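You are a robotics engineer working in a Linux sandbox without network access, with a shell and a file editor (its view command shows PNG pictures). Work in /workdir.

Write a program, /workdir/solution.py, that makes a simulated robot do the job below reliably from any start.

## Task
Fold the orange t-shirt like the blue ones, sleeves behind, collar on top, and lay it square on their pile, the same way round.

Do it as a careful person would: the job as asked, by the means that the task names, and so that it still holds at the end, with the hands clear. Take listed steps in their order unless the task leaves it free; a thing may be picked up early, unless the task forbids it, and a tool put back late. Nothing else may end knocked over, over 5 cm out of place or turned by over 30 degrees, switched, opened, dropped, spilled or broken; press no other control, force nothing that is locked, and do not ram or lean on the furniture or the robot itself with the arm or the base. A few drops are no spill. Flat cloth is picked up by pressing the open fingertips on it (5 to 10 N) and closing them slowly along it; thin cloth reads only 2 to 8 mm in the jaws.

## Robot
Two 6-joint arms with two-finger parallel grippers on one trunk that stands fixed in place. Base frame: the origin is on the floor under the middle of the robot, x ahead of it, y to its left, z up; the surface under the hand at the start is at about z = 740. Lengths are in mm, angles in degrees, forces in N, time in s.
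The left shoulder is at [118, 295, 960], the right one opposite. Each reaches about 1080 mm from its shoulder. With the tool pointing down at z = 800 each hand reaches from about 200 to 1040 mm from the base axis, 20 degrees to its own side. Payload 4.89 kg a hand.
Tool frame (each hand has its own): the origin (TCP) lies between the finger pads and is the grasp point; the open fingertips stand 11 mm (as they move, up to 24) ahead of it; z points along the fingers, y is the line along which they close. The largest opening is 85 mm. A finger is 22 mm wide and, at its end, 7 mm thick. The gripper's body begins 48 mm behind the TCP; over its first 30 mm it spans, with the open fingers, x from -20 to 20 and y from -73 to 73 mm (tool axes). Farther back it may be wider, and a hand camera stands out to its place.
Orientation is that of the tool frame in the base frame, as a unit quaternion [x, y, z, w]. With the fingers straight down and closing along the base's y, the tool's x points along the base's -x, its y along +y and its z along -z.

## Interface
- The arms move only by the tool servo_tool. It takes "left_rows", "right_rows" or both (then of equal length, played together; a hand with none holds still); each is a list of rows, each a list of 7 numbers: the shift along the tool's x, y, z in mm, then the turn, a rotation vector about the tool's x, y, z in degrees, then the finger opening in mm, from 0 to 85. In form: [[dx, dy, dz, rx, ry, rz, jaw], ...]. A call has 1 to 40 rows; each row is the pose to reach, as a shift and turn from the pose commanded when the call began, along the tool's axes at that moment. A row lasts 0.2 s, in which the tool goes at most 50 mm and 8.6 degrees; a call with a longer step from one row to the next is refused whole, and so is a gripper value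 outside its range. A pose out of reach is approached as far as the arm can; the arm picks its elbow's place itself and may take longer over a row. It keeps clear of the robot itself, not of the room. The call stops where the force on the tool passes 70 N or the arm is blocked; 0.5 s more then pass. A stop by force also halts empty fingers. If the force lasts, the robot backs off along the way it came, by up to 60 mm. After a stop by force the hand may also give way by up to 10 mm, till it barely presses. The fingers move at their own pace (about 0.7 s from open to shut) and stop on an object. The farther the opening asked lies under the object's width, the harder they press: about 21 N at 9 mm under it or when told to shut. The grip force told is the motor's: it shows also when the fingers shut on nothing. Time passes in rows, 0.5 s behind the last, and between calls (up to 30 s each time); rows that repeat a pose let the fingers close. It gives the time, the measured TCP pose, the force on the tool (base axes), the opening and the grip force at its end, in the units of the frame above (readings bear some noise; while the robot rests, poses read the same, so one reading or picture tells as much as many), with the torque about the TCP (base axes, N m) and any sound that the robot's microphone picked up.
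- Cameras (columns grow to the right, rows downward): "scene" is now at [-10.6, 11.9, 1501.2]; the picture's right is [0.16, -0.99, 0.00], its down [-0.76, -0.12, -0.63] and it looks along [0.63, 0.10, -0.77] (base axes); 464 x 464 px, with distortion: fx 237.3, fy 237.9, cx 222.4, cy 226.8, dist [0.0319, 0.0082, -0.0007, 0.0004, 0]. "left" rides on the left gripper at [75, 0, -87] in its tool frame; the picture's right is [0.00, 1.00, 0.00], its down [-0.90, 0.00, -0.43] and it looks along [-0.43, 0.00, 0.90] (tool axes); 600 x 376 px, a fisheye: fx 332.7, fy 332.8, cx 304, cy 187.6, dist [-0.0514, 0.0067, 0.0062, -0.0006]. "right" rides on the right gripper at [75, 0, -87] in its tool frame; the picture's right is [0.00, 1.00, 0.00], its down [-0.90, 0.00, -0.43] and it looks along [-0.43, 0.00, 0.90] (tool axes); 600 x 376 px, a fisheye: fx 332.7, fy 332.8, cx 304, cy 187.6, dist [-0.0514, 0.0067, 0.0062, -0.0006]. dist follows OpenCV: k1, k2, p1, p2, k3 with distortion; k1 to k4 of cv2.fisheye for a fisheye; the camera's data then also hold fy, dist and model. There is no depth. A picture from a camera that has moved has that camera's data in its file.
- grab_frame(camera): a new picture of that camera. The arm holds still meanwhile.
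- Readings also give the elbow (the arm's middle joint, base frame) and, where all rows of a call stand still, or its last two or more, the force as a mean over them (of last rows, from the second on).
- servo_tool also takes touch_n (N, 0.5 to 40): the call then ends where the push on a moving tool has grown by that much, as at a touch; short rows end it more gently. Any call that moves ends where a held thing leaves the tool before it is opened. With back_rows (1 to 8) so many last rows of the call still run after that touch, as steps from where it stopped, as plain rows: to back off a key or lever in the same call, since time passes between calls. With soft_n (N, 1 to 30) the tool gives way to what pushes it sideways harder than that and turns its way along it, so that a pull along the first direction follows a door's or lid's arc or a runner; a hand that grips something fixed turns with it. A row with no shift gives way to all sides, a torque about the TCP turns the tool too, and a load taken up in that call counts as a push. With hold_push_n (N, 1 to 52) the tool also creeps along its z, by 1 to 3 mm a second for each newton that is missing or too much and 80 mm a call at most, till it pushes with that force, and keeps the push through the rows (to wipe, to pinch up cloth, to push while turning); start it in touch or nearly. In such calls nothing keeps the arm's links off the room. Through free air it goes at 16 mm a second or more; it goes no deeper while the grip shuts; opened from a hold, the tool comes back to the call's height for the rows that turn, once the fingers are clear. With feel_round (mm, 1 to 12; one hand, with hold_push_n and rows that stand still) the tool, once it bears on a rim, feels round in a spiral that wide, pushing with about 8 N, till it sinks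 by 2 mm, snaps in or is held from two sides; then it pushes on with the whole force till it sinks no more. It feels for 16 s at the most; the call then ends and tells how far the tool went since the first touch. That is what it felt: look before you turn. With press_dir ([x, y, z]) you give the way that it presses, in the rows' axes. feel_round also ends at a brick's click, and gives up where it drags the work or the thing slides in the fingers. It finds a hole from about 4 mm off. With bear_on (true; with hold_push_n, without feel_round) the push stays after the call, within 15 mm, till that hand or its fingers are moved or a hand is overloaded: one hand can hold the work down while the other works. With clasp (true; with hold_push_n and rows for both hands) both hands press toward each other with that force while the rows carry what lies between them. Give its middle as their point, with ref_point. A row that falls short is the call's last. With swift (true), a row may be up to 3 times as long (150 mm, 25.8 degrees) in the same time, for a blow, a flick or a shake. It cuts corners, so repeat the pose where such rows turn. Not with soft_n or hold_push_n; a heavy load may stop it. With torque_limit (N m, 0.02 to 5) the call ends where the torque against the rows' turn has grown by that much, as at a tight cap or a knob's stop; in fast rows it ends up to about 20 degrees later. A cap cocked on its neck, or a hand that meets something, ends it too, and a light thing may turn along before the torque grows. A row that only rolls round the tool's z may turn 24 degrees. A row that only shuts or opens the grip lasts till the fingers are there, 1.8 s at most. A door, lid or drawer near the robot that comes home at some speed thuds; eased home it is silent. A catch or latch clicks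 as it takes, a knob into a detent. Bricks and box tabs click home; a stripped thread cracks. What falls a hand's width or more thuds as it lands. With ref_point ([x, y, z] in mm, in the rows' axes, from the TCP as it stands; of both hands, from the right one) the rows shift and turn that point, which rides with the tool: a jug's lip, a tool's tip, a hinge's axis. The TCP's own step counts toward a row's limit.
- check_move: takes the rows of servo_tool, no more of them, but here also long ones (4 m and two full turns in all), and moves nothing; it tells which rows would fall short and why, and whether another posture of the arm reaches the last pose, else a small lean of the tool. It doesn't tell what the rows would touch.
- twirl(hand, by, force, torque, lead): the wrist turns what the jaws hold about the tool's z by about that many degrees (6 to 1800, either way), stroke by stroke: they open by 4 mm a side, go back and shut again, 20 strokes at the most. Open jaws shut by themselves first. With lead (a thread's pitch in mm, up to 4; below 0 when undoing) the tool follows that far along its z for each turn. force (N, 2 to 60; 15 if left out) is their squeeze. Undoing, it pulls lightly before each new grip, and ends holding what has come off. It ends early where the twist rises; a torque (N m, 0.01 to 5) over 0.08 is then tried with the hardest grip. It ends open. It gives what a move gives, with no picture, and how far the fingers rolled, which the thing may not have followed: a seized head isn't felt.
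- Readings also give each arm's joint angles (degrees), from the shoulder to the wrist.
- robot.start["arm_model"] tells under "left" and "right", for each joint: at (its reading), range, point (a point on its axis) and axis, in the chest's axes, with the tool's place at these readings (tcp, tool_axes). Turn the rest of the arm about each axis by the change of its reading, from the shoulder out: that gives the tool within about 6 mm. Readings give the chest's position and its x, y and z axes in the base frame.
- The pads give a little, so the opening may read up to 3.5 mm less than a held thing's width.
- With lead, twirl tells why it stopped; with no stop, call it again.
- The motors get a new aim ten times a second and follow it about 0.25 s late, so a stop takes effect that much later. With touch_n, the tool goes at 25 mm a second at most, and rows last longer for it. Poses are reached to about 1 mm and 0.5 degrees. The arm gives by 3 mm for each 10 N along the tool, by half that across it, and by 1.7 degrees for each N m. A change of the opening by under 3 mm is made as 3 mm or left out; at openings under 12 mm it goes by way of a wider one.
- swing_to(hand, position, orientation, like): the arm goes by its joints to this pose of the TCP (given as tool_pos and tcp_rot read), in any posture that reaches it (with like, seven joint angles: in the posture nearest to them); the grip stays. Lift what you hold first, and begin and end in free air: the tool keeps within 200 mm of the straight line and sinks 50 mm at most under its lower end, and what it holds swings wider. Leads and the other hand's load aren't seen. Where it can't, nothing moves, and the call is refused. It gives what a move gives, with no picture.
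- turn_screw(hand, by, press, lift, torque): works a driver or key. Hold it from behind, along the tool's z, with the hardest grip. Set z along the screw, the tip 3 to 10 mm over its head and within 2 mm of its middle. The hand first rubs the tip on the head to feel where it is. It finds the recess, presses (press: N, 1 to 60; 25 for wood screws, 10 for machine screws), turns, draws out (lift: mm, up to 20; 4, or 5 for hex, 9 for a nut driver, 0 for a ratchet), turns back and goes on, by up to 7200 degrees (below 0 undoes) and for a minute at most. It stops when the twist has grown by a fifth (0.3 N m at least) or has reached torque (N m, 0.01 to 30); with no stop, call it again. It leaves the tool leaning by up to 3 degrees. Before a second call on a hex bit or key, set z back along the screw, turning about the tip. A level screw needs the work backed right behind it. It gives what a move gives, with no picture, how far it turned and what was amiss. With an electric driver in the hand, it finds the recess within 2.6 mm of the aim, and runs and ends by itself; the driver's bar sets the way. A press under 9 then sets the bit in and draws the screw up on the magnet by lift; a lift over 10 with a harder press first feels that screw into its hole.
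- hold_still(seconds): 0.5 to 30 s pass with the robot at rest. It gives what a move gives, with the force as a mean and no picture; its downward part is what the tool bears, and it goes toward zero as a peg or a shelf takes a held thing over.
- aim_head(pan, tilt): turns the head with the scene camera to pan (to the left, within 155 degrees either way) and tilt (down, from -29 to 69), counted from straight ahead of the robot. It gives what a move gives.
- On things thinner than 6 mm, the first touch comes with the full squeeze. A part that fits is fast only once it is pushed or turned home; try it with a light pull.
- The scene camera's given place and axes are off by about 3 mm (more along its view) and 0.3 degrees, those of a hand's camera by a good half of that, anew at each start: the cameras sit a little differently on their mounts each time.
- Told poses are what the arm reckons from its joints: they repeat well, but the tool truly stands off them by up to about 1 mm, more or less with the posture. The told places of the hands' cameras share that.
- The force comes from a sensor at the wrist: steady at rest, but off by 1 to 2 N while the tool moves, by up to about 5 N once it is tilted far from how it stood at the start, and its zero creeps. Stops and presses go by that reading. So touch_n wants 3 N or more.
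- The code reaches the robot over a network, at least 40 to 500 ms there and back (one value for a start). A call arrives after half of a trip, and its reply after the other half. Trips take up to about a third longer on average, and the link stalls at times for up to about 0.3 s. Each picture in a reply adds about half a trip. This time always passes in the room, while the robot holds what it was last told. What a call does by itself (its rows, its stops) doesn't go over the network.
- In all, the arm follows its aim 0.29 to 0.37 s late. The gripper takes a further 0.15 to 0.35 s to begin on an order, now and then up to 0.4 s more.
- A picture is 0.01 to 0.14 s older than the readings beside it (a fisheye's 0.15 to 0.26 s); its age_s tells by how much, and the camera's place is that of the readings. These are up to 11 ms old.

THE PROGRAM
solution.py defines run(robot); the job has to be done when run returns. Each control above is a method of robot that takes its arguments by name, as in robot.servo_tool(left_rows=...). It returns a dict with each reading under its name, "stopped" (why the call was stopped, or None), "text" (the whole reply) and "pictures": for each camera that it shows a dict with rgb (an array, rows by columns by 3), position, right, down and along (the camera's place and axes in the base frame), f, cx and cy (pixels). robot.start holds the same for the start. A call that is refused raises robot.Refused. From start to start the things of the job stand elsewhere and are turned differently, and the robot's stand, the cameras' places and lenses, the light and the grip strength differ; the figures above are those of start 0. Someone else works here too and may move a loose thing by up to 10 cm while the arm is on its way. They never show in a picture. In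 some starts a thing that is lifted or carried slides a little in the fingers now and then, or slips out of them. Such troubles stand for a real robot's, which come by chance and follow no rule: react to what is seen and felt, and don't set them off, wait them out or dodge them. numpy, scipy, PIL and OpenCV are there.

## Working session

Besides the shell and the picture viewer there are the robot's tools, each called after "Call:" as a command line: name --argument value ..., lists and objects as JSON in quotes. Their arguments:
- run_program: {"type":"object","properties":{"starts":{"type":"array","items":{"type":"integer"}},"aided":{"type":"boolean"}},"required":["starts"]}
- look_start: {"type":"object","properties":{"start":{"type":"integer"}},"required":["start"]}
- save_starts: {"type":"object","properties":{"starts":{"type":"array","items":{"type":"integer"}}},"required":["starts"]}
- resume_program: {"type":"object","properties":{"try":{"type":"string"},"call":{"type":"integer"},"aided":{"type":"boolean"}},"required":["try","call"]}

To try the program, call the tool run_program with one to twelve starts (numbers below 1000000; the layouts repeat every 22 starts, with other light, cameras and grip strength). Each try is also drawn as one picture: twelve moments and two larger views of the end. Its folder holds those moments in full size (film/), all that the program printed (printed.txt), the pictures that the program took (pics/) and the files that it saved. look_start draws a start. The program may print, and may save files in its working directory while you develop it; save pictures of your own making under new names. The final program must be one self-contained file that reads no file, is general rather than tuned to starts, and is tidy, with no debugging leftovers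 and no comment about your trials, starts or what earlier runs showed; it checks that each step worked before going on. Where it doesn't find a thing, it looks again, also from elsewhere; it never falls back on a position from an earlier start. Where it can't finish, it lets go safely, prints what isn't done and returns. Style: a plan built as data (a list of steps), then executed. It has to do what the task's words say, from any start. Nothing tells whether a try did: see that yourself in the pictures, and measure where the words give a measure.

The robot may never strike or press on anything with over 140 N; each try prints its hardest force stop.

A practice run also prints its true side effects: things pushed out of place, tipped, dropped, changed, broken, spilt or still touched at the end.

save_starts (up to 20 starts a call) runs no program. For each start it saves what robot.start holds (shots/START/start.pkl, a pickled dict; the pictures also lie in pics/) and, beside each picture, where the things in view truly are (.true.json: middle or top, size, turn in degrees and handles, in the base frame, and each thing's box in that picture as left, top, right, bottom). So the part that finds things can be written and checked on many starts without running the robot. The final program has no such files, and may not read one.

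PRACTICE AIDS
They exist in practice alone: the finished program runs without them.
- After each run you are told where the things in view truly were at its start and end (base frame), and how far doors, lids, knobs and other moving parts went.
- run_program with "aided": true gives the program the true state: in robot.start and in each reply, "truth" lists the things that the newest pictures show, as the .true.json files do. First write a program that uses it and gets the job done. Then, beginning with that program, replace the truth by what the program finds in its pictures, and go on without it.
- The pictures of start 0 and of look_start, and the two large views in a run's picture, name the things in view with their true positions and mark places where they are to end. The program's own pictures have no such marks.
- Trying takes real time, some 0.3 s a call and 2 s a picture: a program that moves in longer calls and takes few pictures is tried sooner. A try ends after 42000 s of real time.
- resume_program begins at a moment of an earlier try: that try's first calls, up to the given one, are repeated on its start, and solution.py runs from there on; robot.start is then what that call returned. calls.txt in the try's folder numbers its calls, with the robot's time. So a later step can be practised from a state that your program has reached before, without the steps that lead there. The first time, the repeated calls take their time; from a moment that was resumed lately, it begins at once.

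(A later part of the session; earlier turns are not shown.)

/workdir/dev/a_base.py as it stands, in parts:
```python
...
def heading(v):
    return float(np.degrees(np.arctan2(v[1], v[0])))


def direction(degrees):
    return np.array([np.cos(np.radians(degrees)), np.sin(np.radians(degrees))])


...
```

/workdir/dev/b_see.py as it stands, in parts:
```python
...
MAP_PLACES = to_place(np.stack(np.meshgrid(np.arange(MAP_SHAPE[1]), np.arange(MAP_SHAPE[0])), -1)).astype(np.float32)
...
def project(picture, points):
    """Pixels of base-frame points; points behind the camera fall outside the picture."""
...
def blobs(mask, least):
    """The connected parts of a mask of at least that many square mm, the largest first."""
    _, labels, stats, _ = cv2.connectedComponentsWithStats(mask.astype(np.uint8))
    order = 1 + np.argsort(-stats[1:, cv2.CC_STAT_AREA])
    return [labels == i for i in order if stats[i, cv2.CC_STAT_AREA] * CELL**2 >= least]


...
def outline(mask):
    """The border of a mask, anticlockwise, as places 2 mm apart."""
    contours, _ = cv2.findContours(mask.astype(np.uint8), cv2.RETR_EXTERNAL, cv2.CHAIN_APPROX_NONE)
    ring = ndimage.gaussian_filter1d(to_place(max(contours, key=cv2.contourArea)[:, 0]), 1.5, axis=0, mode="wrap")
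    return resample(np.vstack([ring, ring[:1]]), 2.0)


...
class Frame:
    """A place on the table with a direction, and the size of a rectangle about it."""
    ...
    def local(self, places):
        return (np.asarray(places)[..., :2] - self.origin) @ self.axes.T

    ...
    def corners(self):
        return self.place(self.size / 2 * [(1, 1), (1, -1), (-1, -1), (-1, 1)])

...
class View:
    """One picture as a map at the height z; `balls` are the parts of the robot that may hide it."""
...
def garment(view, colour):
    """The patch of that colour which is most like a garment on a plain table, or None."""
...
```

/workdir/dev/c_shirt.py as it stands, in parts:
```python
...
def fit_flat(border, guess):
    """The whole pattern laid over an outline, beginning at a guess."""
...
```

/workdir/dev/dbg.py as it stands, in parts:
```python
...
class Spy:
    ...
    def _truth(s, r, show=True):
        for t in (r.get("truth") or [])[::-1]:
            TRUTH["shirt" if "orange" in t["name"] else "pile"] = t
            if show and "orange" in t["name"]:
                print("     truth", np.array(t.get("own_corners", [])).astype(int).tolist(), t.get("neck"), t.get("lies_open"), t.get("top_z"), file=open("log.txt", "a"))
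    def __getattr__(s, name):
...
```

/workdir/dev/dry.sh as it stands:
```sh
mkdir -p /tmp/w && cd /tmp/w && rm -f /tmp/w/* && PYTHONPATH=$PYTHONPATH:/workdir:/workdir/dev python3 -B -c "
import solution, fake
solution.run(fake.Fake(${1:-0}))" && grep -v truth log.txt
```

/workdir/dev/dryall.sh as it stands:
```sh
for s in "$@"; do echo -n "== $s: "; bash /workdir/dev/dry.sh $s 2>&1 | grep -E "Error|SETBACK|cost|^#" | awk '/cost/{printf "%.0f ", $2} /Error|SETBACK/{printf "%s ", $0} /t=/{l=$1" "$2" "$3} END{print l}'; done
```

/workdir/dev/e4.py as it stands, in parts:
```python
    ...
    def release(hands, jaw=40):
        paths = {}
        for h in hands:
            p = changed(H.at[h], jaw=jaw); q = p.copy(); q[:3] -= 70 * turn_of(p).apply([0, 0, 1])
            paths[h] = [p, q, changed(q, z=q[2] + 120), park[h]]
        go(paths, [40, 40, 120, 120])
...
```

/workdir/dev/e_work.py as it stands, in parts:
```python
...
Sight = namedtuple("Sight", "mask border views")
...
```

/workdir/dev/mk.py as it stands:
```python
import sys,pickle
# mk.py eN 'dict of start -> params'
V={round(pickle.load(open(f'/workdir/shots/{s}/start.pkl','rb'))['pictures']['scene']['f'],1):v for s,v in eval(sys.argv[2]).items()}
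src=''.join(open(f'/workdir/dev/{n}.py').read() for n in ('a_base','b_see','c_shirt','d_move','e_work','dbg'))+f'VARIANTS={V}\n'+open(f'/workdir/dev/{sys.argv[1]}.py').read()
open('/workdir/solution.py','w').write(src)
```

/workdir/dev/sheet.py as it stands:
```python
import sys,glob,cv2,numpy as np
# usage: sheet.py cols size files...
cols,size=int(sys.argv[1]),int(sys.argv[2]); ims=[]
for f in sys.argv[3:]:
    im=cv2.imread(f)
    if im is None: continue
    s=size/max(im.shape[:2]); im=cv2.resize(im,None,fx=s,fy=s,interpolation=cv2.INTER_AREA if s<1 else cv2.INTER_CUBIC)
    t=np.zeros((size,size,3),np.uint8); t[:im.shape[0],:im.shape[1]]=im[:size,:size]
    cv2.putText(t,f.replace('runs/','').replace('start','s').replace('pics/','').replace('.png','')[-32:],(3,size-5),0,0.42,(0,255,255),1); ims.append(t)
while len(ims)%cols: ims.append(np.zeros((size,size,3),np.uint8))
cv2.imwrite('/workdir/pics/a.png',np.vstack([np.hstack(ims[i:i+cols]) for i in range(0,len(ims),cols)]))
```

View /workdir/pics/a.png

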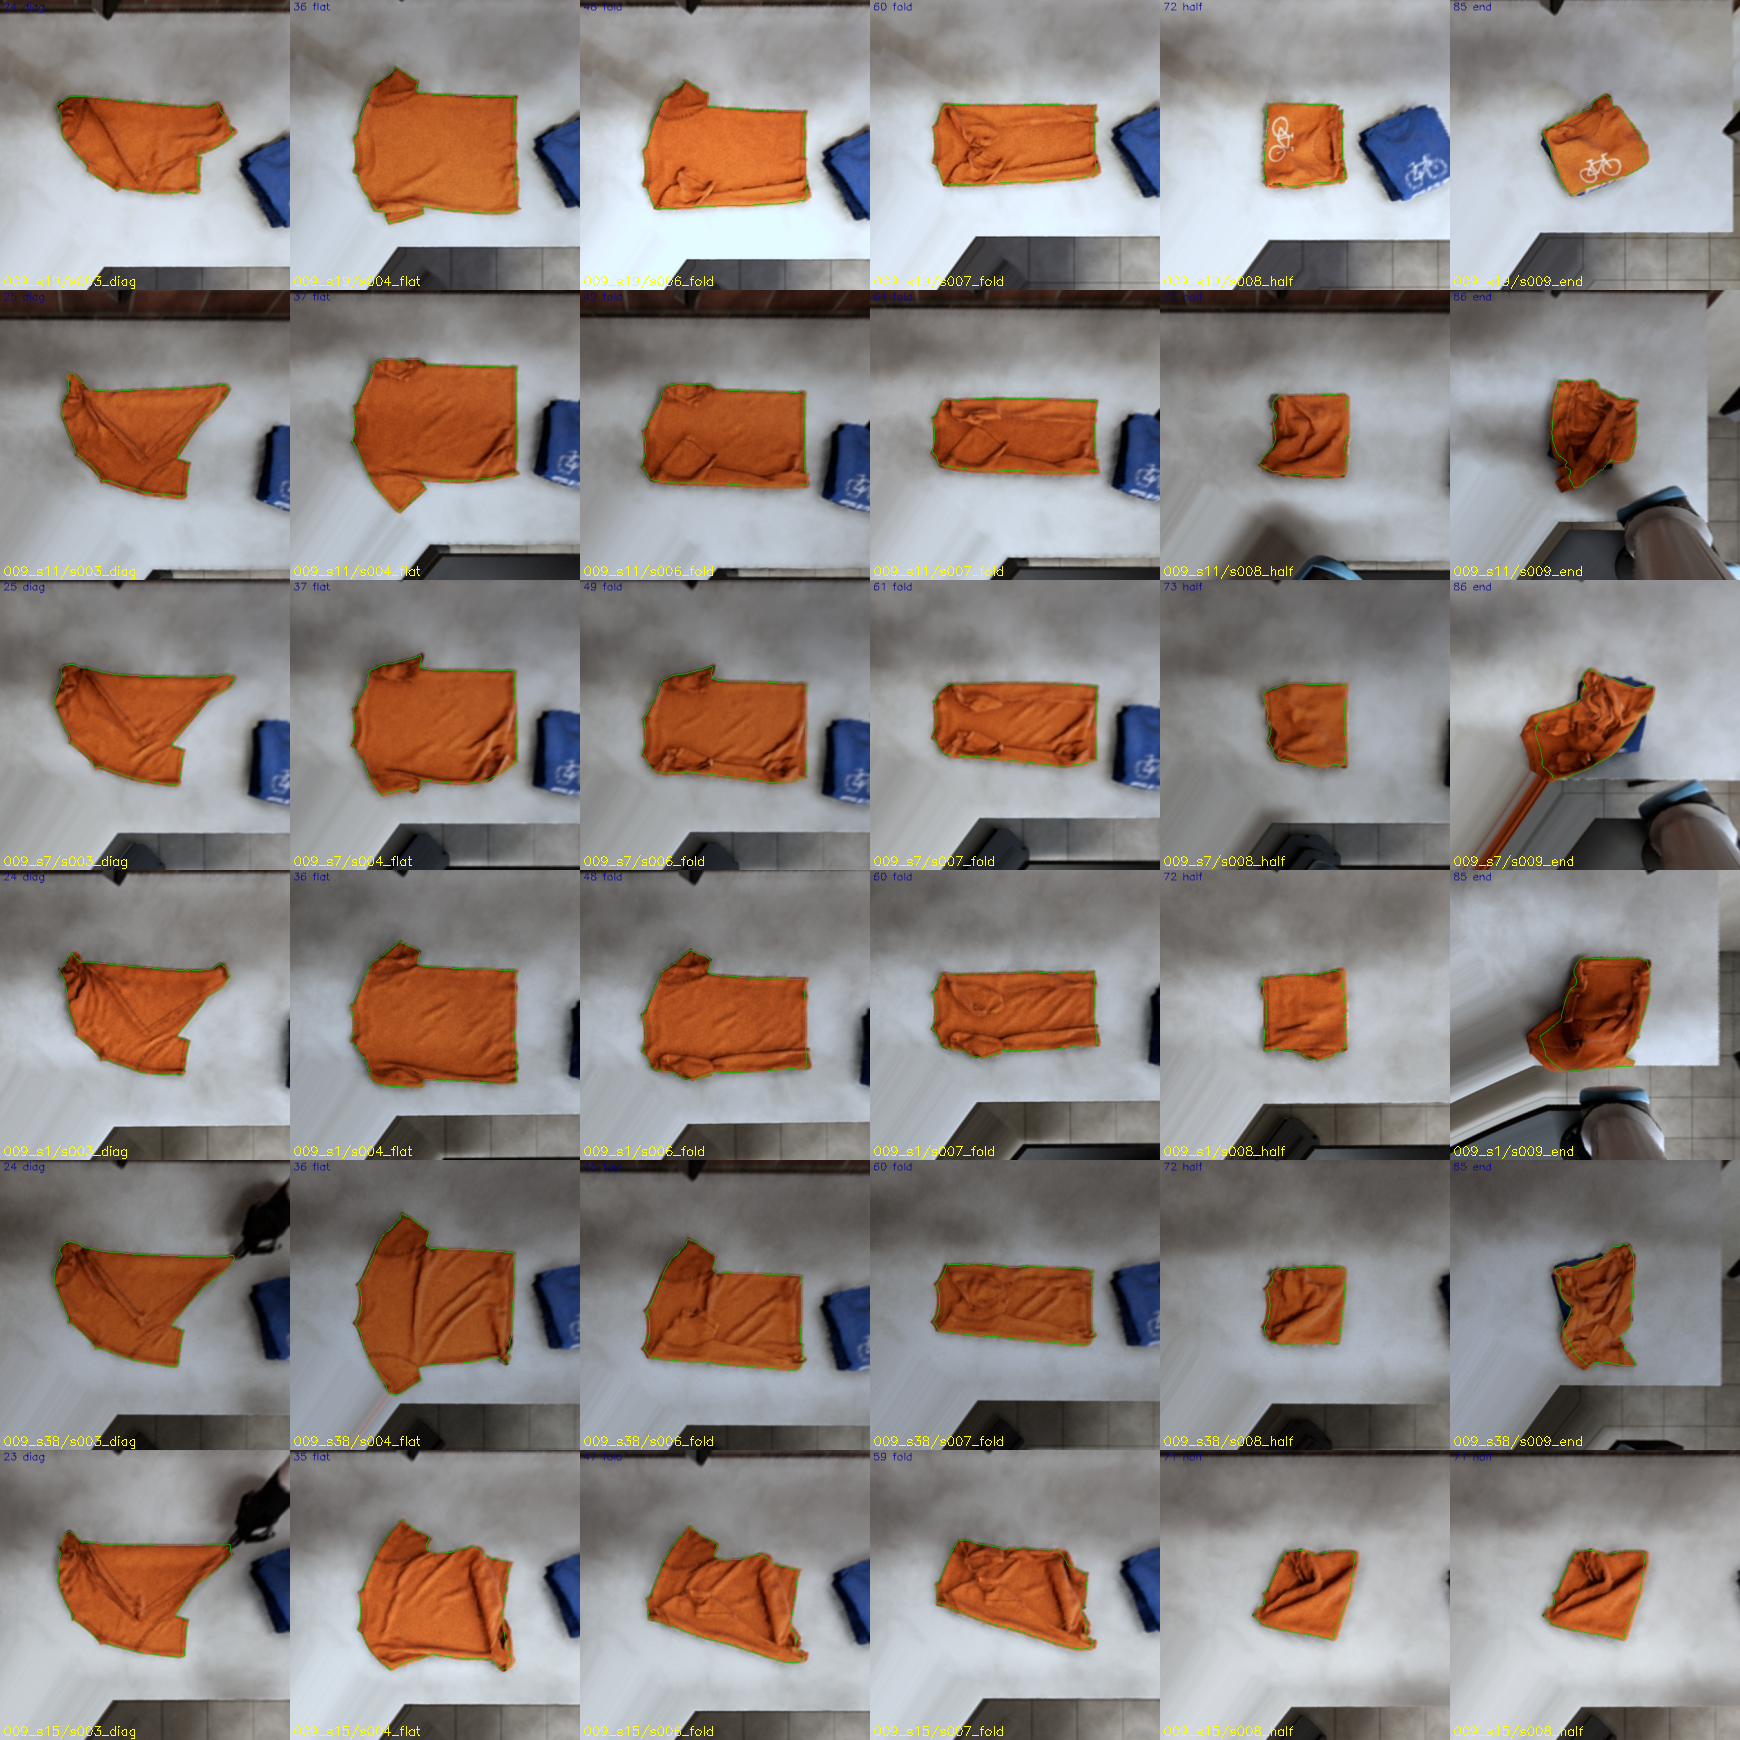

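```bash
cd /workdir; cat > dev/zoom.py <<'E'
import sys,pickle,glob
# zoom.py cols size span z file[:x,y] ...  -> top views from raw pictures; 'raw' z shows the picture itself
exec(''.join(open(f'/workdir/dev/{n}.py').read() for n in ('a_base','b_see','c_shirt')))
cols,size,span=int(sys.argv[1]),int(sys.argv[2]),float(sys.argv[3]); ims=[]
for a in sys.argv[4:]:
    run,n,z=a.split(':'); p,t=pickle.load(open(f'/workdir/runs/{run.replace("s","_start")}/f{int(n):03d}.pkl','rb'))
    if z=='raw':
        im=p['rgb']; h,w=im.shape[:2]; im=cv2.resize(im,(size,size*h//w)); im=np.vstack([im,np.zeros((size-len(im),size,3),'u1')])
    else:
        v=View(p,float(z)); m=garment(v,v.orange); q=MAP_PLACES[m if m is not None else v.orange]; c=(q.min(0)+q.max(0))/2
        g=c+np.stack(np.meshgrid(*[np.linspace(span/2,-span/2,size)]*2,indexing='ij'),-1)
        im=cv2.remap(p['rgb'],project(p,np.dstack([g,np.full((size,size),float(z))])),None,cv2.INTER_CUBIC)
        px=lambda q:((c-np.array(q)[...,:2])/span*size+size/2)[...,::-1].round().astype('i4')
        for x in t or []:
            if 'neck' in x:
                for k in x['own_corners']+[x['neck']]: cv2.circle(im,tuple(map(int,px(k))),2,(0,255,0),-1)
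            elif x['centre'][2]>760: cv2.polylines(im,[px(Frame(x['centre'][:2],direction(x['yaw']),x['size'][:2]).corners())],True,(0,255,0),1)
    im=im[:,:,::-1].copy(); cv2.putText(im,a,(3,size-5),0,.45,(0,0,255)); ims.append(im)
while len(ims)%cols: ims.append(ims[0]*0)
cv2.imwrite('/workdir/pics/a.png',np.vstack([np.hstack(ims[i:i+cols]) for i in range(0,len(ims),cols)]))
E
python3 dev/zoom.py 4 420 380 009s19:60:746 009s19:66:raw 009s19:67:raw 009s19:72:752 009s19:79:raw 009s19:80:raw 009s19:84:795 009s19:85:795; for s in 0 22 29; do grep -v -E "truth|pic " runs/009_start$s/log.txt | cut -c1-150 | tail -4; done; grep -B1 -A1 "#85" runs/009_start19/log.txt; python3 -c "
import pickle; print(pickle.load(open('runs/009_start19/f085.pkl','rb'))[1])"
```

```text
#16 490s t=30.0 n=4 r[616,168,767] F[-0.2,-1.0,8.4] w32.4 
#17 556s t=32.8 n=2 r[616,168,768] F[0.0,-1.0,8.4] w4.0 
#18 620s t=35.5 n=9 l[388,451,1134] F[0.5,-9.6,-0.2] w5.9 r[383,-22,1133] F[-0.5,9.2,-0.5] w3.6 
   gap 455 9.395278799658744
#16 452s t=26.9 n=4 r[624,157,765] F[-1.1,0.1,5.3] w33.8 
#17 491s t=28.6 n=2 r[624,158,766] F[0.5,1.0,8.9] w2.9 
#18 544s t=31.1 n=9 l[387,445,1134] F[1.0,-7.8,-1.3] w4.0 r[386,-30,1134] F[-0.2,8.9,-0.4] w2.9 
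   gap 455 8.34999999165
#16 426s t=26.1 n=4 r[547,34,765] F[-0.7,-1.0,5.1] w34.4 
#17 470s t=27.8 n=2 r[548,35,766] F[0.7,1.1,9.3] w3.3 
#18 525s t=30.4 n=9 l[338,367,1134] F[0.1,-2.7,-1.0] w4.8 r[342,-112,1134] F[0.9,2.7,-0.4] w3.3 
   gap 469.21437369848996 2.6964065753775066
     truth [[692, -208, 811], [759, -313, 799], [616, -385, 796], [615, -306, 790]] [687.0, -287.0, 805.0] 0.31 821.0
#85 pic right
     truth [[692, -208, 811], [759, -313, 799], [616, -385, 796], [615, -306, 790]] [687.0, -287.0, 805.0] 0.31 821.0
[{'name': 'orange t-shirt', 'centre': [623.0, -318.0, 793.0], 'corners': [[493.0, -242.0, 802.0], [583.0, -469.0, 787.0], [770.0, -361.0, 798.0], [684.0, -165.0, 784.0]], 'top_z': 821.0, 'own_corners': [[692.0, -208.0, 811.0], [759.0, -313.0, 799.0], [616.0, -385.0, 796.0], [615.0, -306.0, 790.0]], 'lies_open': 0.31, 'neck': [687.0, -287.0, 805.0]}]
```

View /workdir/pics/a.png

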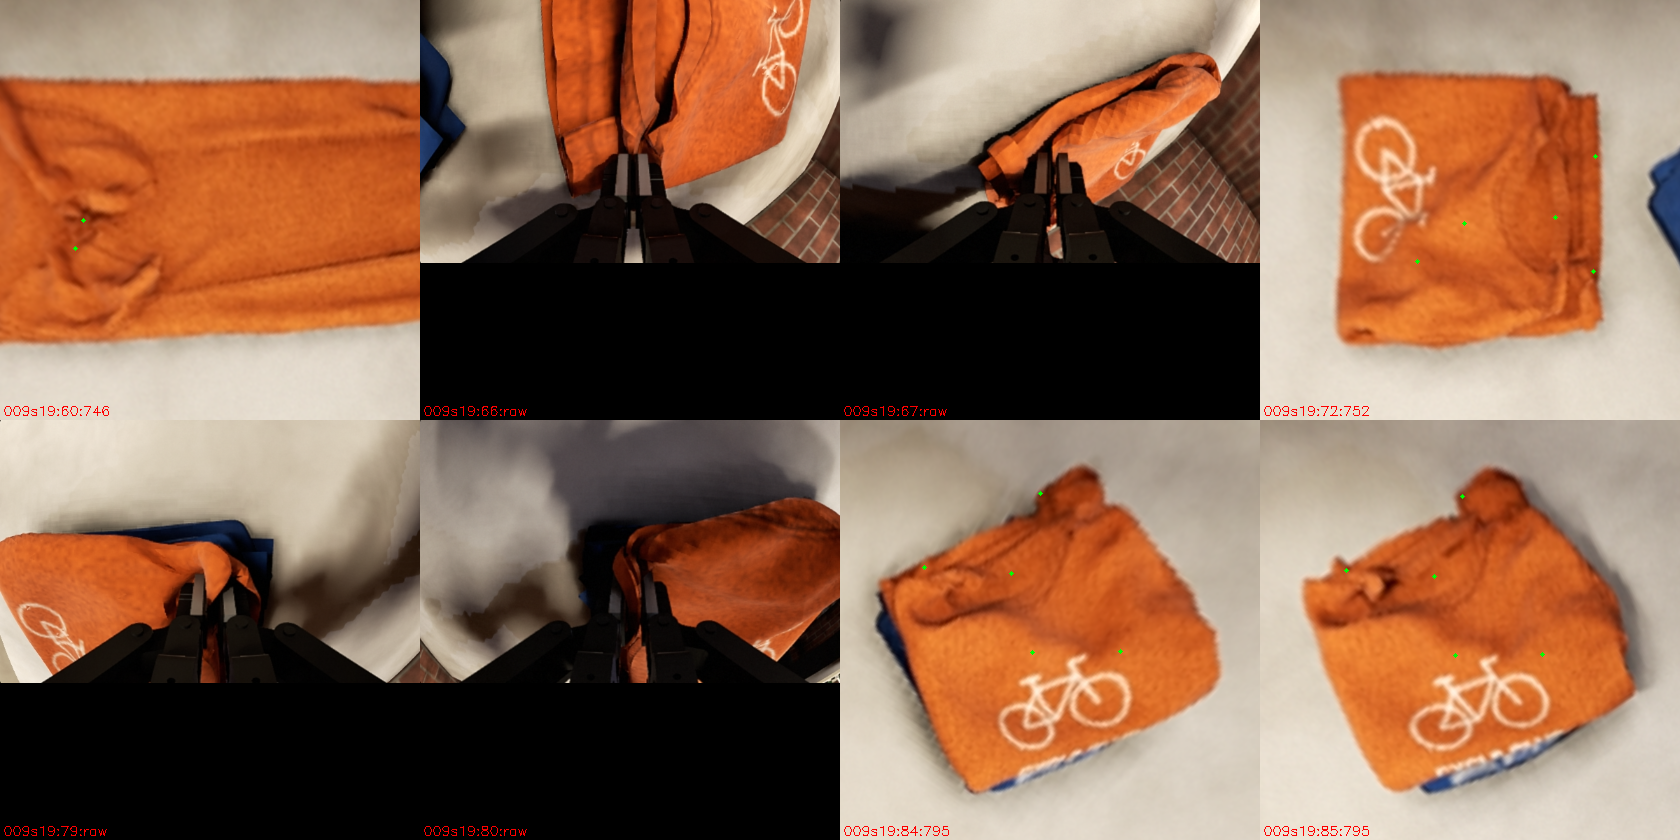

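```bash
cd /workdir
cat > dev/lib.py <<'E'
import sys,pickle,glob,re,json,time
exec(''.join(open(f'/workdir/dev/{n}.py').read() for n in ('a_base','b_see','c_shirt','d_move','e_work')))
np.set_printoptions(linewidth=250,suppress=True)
def load(run,n): return pickle.load(open(f'/workdir/runs/{run.replace("s","_start")}/f{int(n):03d}.pkl','rb'))
def sight(run,ns,z):
    vs=[View(load(run,n)[0],z) for n in ns]
    ms=[garment(v,v.orange) for v in vs]
    m=blobs(np.any([v.orange&m for v,m in zip(vs,ms)],0)&np.all([v.orange|~v.seen for v in vs],0),1000)[0]; m=ndimage.binary_fill_holes(m)
    return Sight(m,outline(m),vs)
def edges(F,b,at,axis=0):
    q=F.local(b); out=[]
    for a in at:
        w=q[abs(q[:,axis]-a)<3,1-axis]; out.append((int(w.max()),int(w.min())) if len(w) else None)
    return out
E
cat > /tmp/v.py <<'E'
exec(open('/workdir/dev/lib.py').read())
for s,n in ((19,36),(11,37),(7,37),(1,36),(38,36)):
    r=f'009s{s}'; S=[sight(r,(k-1,k),z) for k,z in ((n,744),(n+12,746),(n+24,746),(n+36,750))]
    F=fit_flat(S[0].border,Frame((0,0),(0,1))); print(r,round(heading(F.ahead),1))
    for x in S: print('  ',edges(F,x.border,(-50,-130,-240,-350,-450)),edges(F,x.border,(-56,56),1))
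E
python3 /tmp/v.py; python3 dev/zoom.py 4 420 380 009s19:42:raw 009s19:43:raw 009s19:54:raw 009s19:55:raw 009s11:43:raw 009s11:44:raw 009s11:55:raw 009s11:56:raw; python3 -c "
import cv2,numpy as np; a=cv2.imread('/workdir/pics/a.png'); cv2.imwrite('/workdir/pics/a.png',np.vstack([a[:265],a[420:685]]))"
```

```text
009s19 90.3
   [(132, -169), (196, -249), (157, -172), (170, -166), (172, -165)] [(-14, -475), (-10, -478)]
   [(121, -161), (119, -247), (114, -169), (111, -161), (104, -156)] [(-15, -477), (-9, -480)]
   [(121, -112), (119, -108), (114, -107), (109, -109), (100, -105)] [(-17, -479), (-11, -480)]
   [None, None, None, (117, -119), (106, -115)] [(-256, -477), (-246, -478)]
009s11 89.2
   [(154, -141), (249, -182), (161, -170), (162, -167), (146, -166)] [(-11, -474), (-1, -478)]
   [(100, -131), (105, -180), (105, -166), (110, -163), (108, -161)] [(-14, -474), (-5, -476)]
   [(90, -103), (97, -106), (99, -108), (102, -107), (99, -106)] [(-9, -476), (-9, -478)]
   [(100, -127), (105, -128), None, None, None] [(-11, -222), (22, -222)]
009s7 90.5
   [(144, -164), (179, -192), (152, -170), (157, -168), (118, -166)] [(-5, -475), (-8, -478)]
   [(100, -144), (101, -184), (113, -162), (129, -158), (124, -152)] [(-7, -475), (-9, -474)]
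   [(90, -113), (95, -116), (108, -115), (122, -113), (115, -108)] [(-10, -478), (-14, -476)]
   [(90, -125), (107, -126), None, None, None] [(-6, -232), (-20, -234)]
009s1 90.5
   [(141, -160), (176, -233), (157, -168), (163, -161), (171, -156)] [(-1, -477), (-10, -476)]
   [(107, -155), (131, -230), (115, -164), (112, -157), (106, -152)] [(-4, -477), (-6, -478)]
   [(105, -112), (130, -110), (113, -110), (110, -109), (101, -112)] [(-5, -475), (-10, -478)]
   [(104, -108), (131, -111), (68, -18), None, None] [(-1, -233), (-1, -238)]
009s38 86.8
   [(159, -149), (259, -262), (167, -171), (154, -171), (151, -168)] [(-13, -460), (-9, -462)]
   [(98, -146), (101, -249), (105, -163), (107, -163), (109, -162)] [(-19, -458), (-15, -466)]
   [(93, -102), (97, -109), (102, -105), (105, -110), (108, -108)] [(-17, -460), (-11, -466)]
   [(115, -100), (111, -112), (-26, -34), None, None] [(-20, -235), (-14, -231)]
```

View /workdir/pics/a.png

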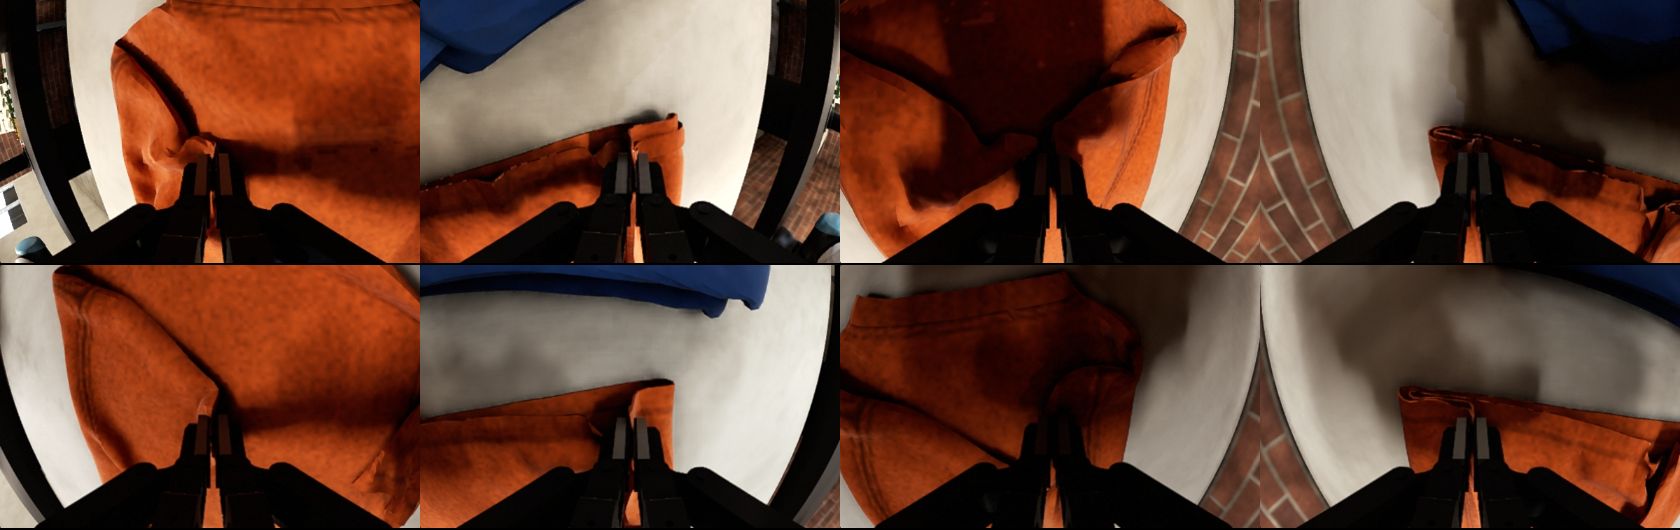

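```bash
cd /workdir; ls runs/009_start19/film | head -20; python3 dev/sheet.py 4 400 runs/009_start19/film/*1[01]*.png runs/009_start12/s002* runs/009_start12/s003* runs/009_start16/s002* runs/009_start16/s003* runs/009_start21/s003* runs/009_start21/s004*; grep -h -E "gap|tip" runs/009_start*/log.txt | cut -c1-50 | paste - -
```

```text
00_0s.png
01_10s.png
02_27s.png
03_39s.png
04_51s.png
05_58s.png
06_79s.png
07_92s.png
08_104s.png
09_119s.png
10_142s.png
11_151s.png
   {'hold': 'side', 'at': 165, 'tip': 'across', 'b	   gap 455 9.395278799658744
   {'hold': 'sh', 'at': 125, 'tip': 'along', 'bite	   gap 456.4000000236 5.899999994100001
   {'hold': 'sh', 'at': 150, 'tip': 'across', 'bit	   gap 493.2000000118 2.9499999970500004
   {'hold': 'side', 'at': 205, 'tip': 'across', 'b	   gap 455 9.15052424043648
   {'hold': 'side', 'at': 140, 'tip': 'across', 'b	   gap 473.6142061555725 1.596448461106876
   {'hold': 'sh', 'at': 170, 'tip': 'along', 'bite	   gap 472.4000000076 1.8999999981
   {'hold': 'sh', 'at': 150, 'tip': 'along', 'bite	   gap 455 8.049999991950001
   {'hold': 'side', 'at': 263, 'tip': 'along', 'bi	   gap 466.000000014 3.4999999965
   {'hold': 'side', 'at': 205, 'tip': 'along', 'bi	   gap 455 8.34999999165
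   {'hold': 'side', 'at': 165, 'tip': 'along', 'bi	   gap 469.21437369848996 2.6964065753775066
   {'hold': 'side', 'at': 263, 'tip': 'across', 'b	   gap 495.4000000096 2.3999999976000006
   {'hold': 'sh', 'at': 125, 'tip': 'across', 'bit	   gap 492.2000000128 3.1999999968000004
```

View /workdir/pics/a.png

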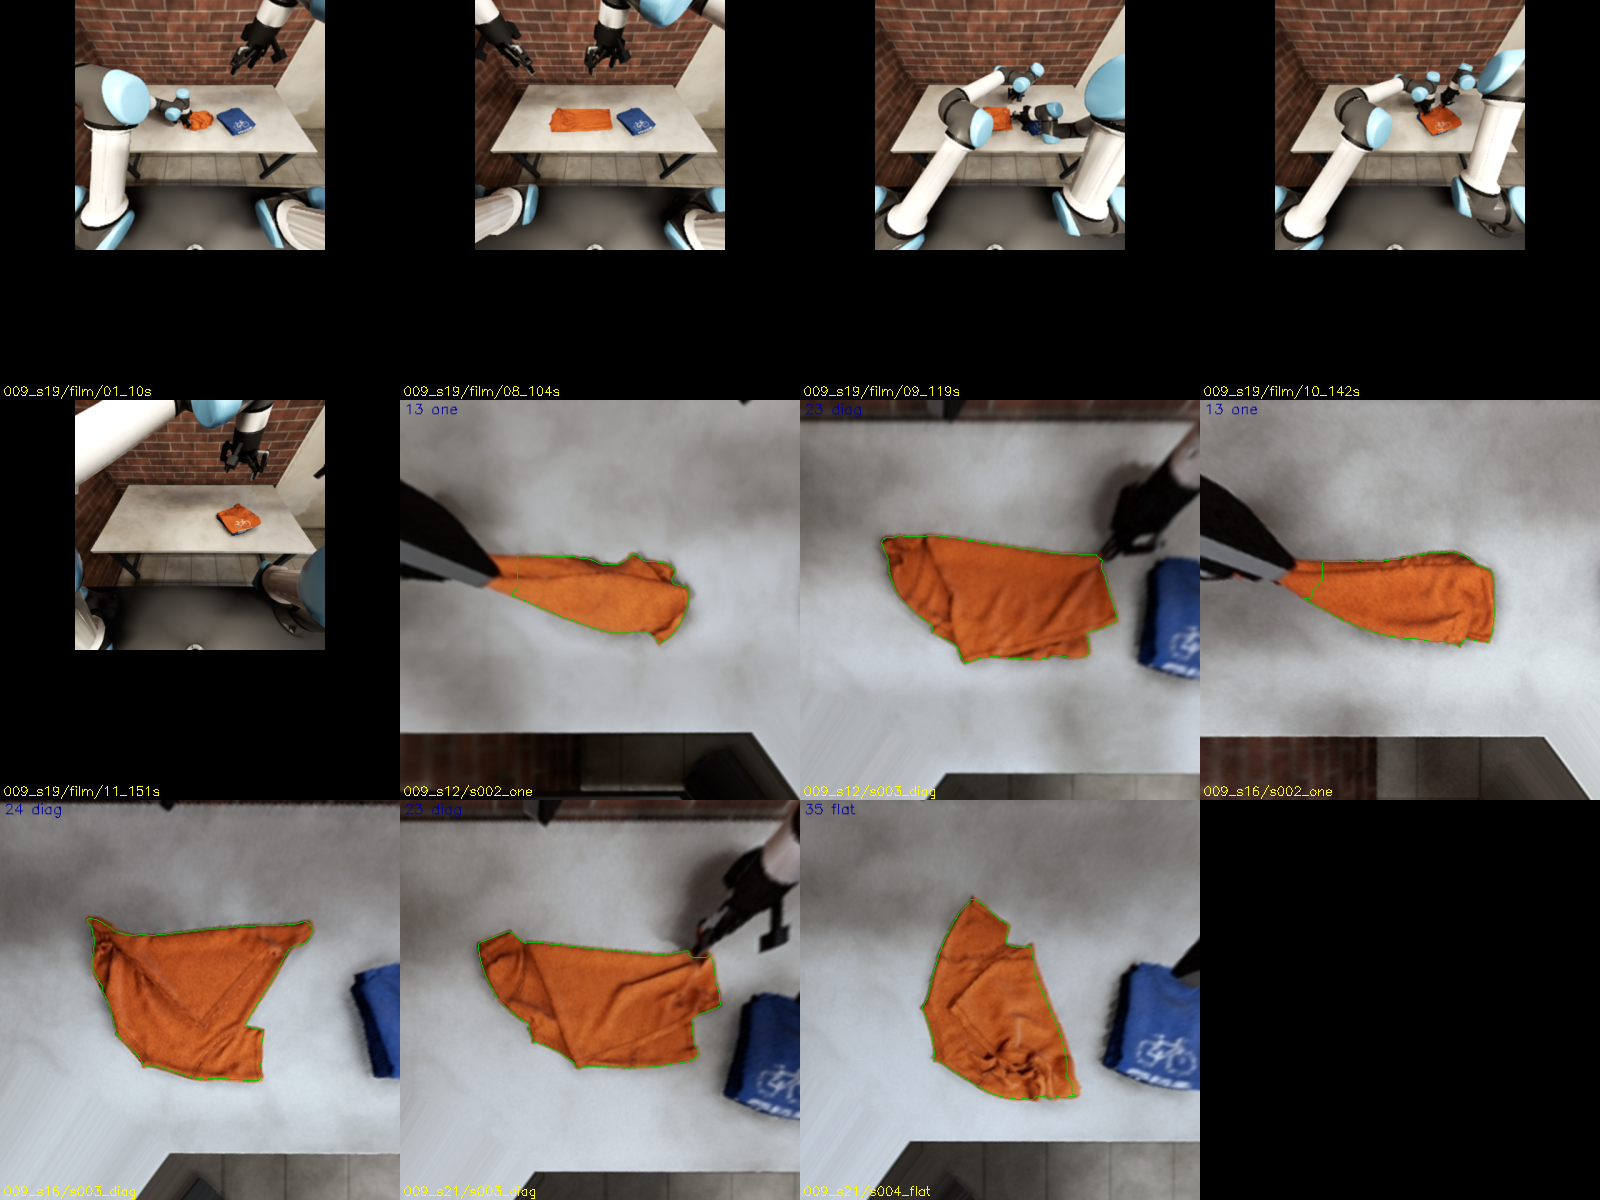

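```bash
cd /workdir; python3 dev/zoom.py 6 280 560 $(for s in 0 22 38 19 7 29 12 21 11 1 15 16; do echo 009s$s:13:745; done); grep -h "shoulder" runs/009_start*/log.txt | cut -c1-30 | paste -s; grep -h -E "^#(9|10|11) " runs/009_start{0,38,7,12}/log.txt; grep -h -E "^#(3|4|5) " runs/007_start0/log.txt
```

```text
   shoulder 2.7896748052825107	   shoulder 2.000905594746615 	   shoulder 7.9648725546540815	   SETBACK no shoulder	   shoulder 1.8912020596506247	   shoulder 5.467882169804232 	   SETBACK no shoulder	   shoulder 3.4446537197302844	   shoulder 2.020772816122858 	   shoulder 1.7859416305559783	   shoulder 1.517792861059156 
#9 48s t=12.8 n=4 l[486,197,764] F[-0.8,-0.2,7.7] w40.9 
#10 210s t=18.7 n=2 l[486,196,766] F[0.3,-2.1,8.5] w6.5 
#11 364s t=24.5 n=25 l[620,534,865] F[-0.5,-1.1,-0.4] w5.9 
#9 28s t=13.5 n=4 l[536,95,765] F[-1.3,-0.5,8.1] w40.7 
#10 96s t=16.2 n=2 l[536,95,766] F[-0.1,-1.9,9.3] w4.7 
#11 281s t=23.0 n=25 l[620,432,864] F[-0.1,-0.2,-0.4] w4.7 
#9 23s t=10.6 n=4 l[431,130,764] F[-0.9,0.4,9.0] w39.9 
#10 94s t=13.3 n=2 l[431,130,766] F[-1.1,0.3,6.2] w4.9 
#11 251s t=19.0 n=25 l[567,448,863] F[0.1,-0.8,-0.1] w4.9 
#9 26s t=11.0 n=4 l[435,8,765] F[-2.0,1.2,9.6] w40.9 
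#10 87s t=13.4 n=2 l[435,7,767] F[-2.5,-0.3,10.1] w5.5 
#11 242s t=19.2 n=25 l[566,320,864] F[-0.5,-1.2,0.6] w5.1 
#3 17s t=5.1 n=7 l[479,193,764] F[-0.9,0.6,5.8] w40.9 
#4 65s t=7.0 n=2 l[480,193,766] F[-0.8,1.7,13.9] w4.9 
#5 235s t=13.2 n=27 l[643,555,864] F[0.1,-0.3,-0.2] w4.3 
```

View /workdir/pics/a.png

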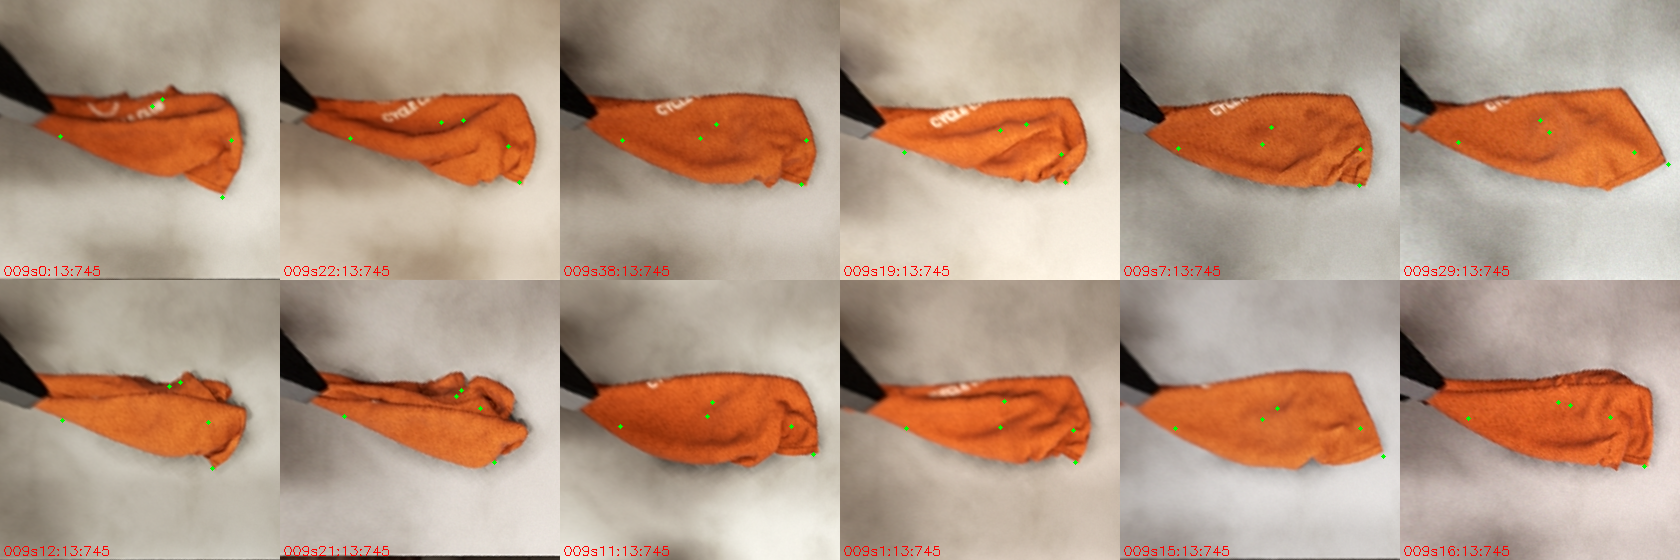

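```bash
cd /workdir; python3 dev/zoom.py 4 430 560 009s19:36:744 009s11:37:744 009s7:36:744 009s1:35:744 009s19:30:raw 009s11:31:raw 009s7:31:raw 009s1:30:raw
```

```text
(no output)
```

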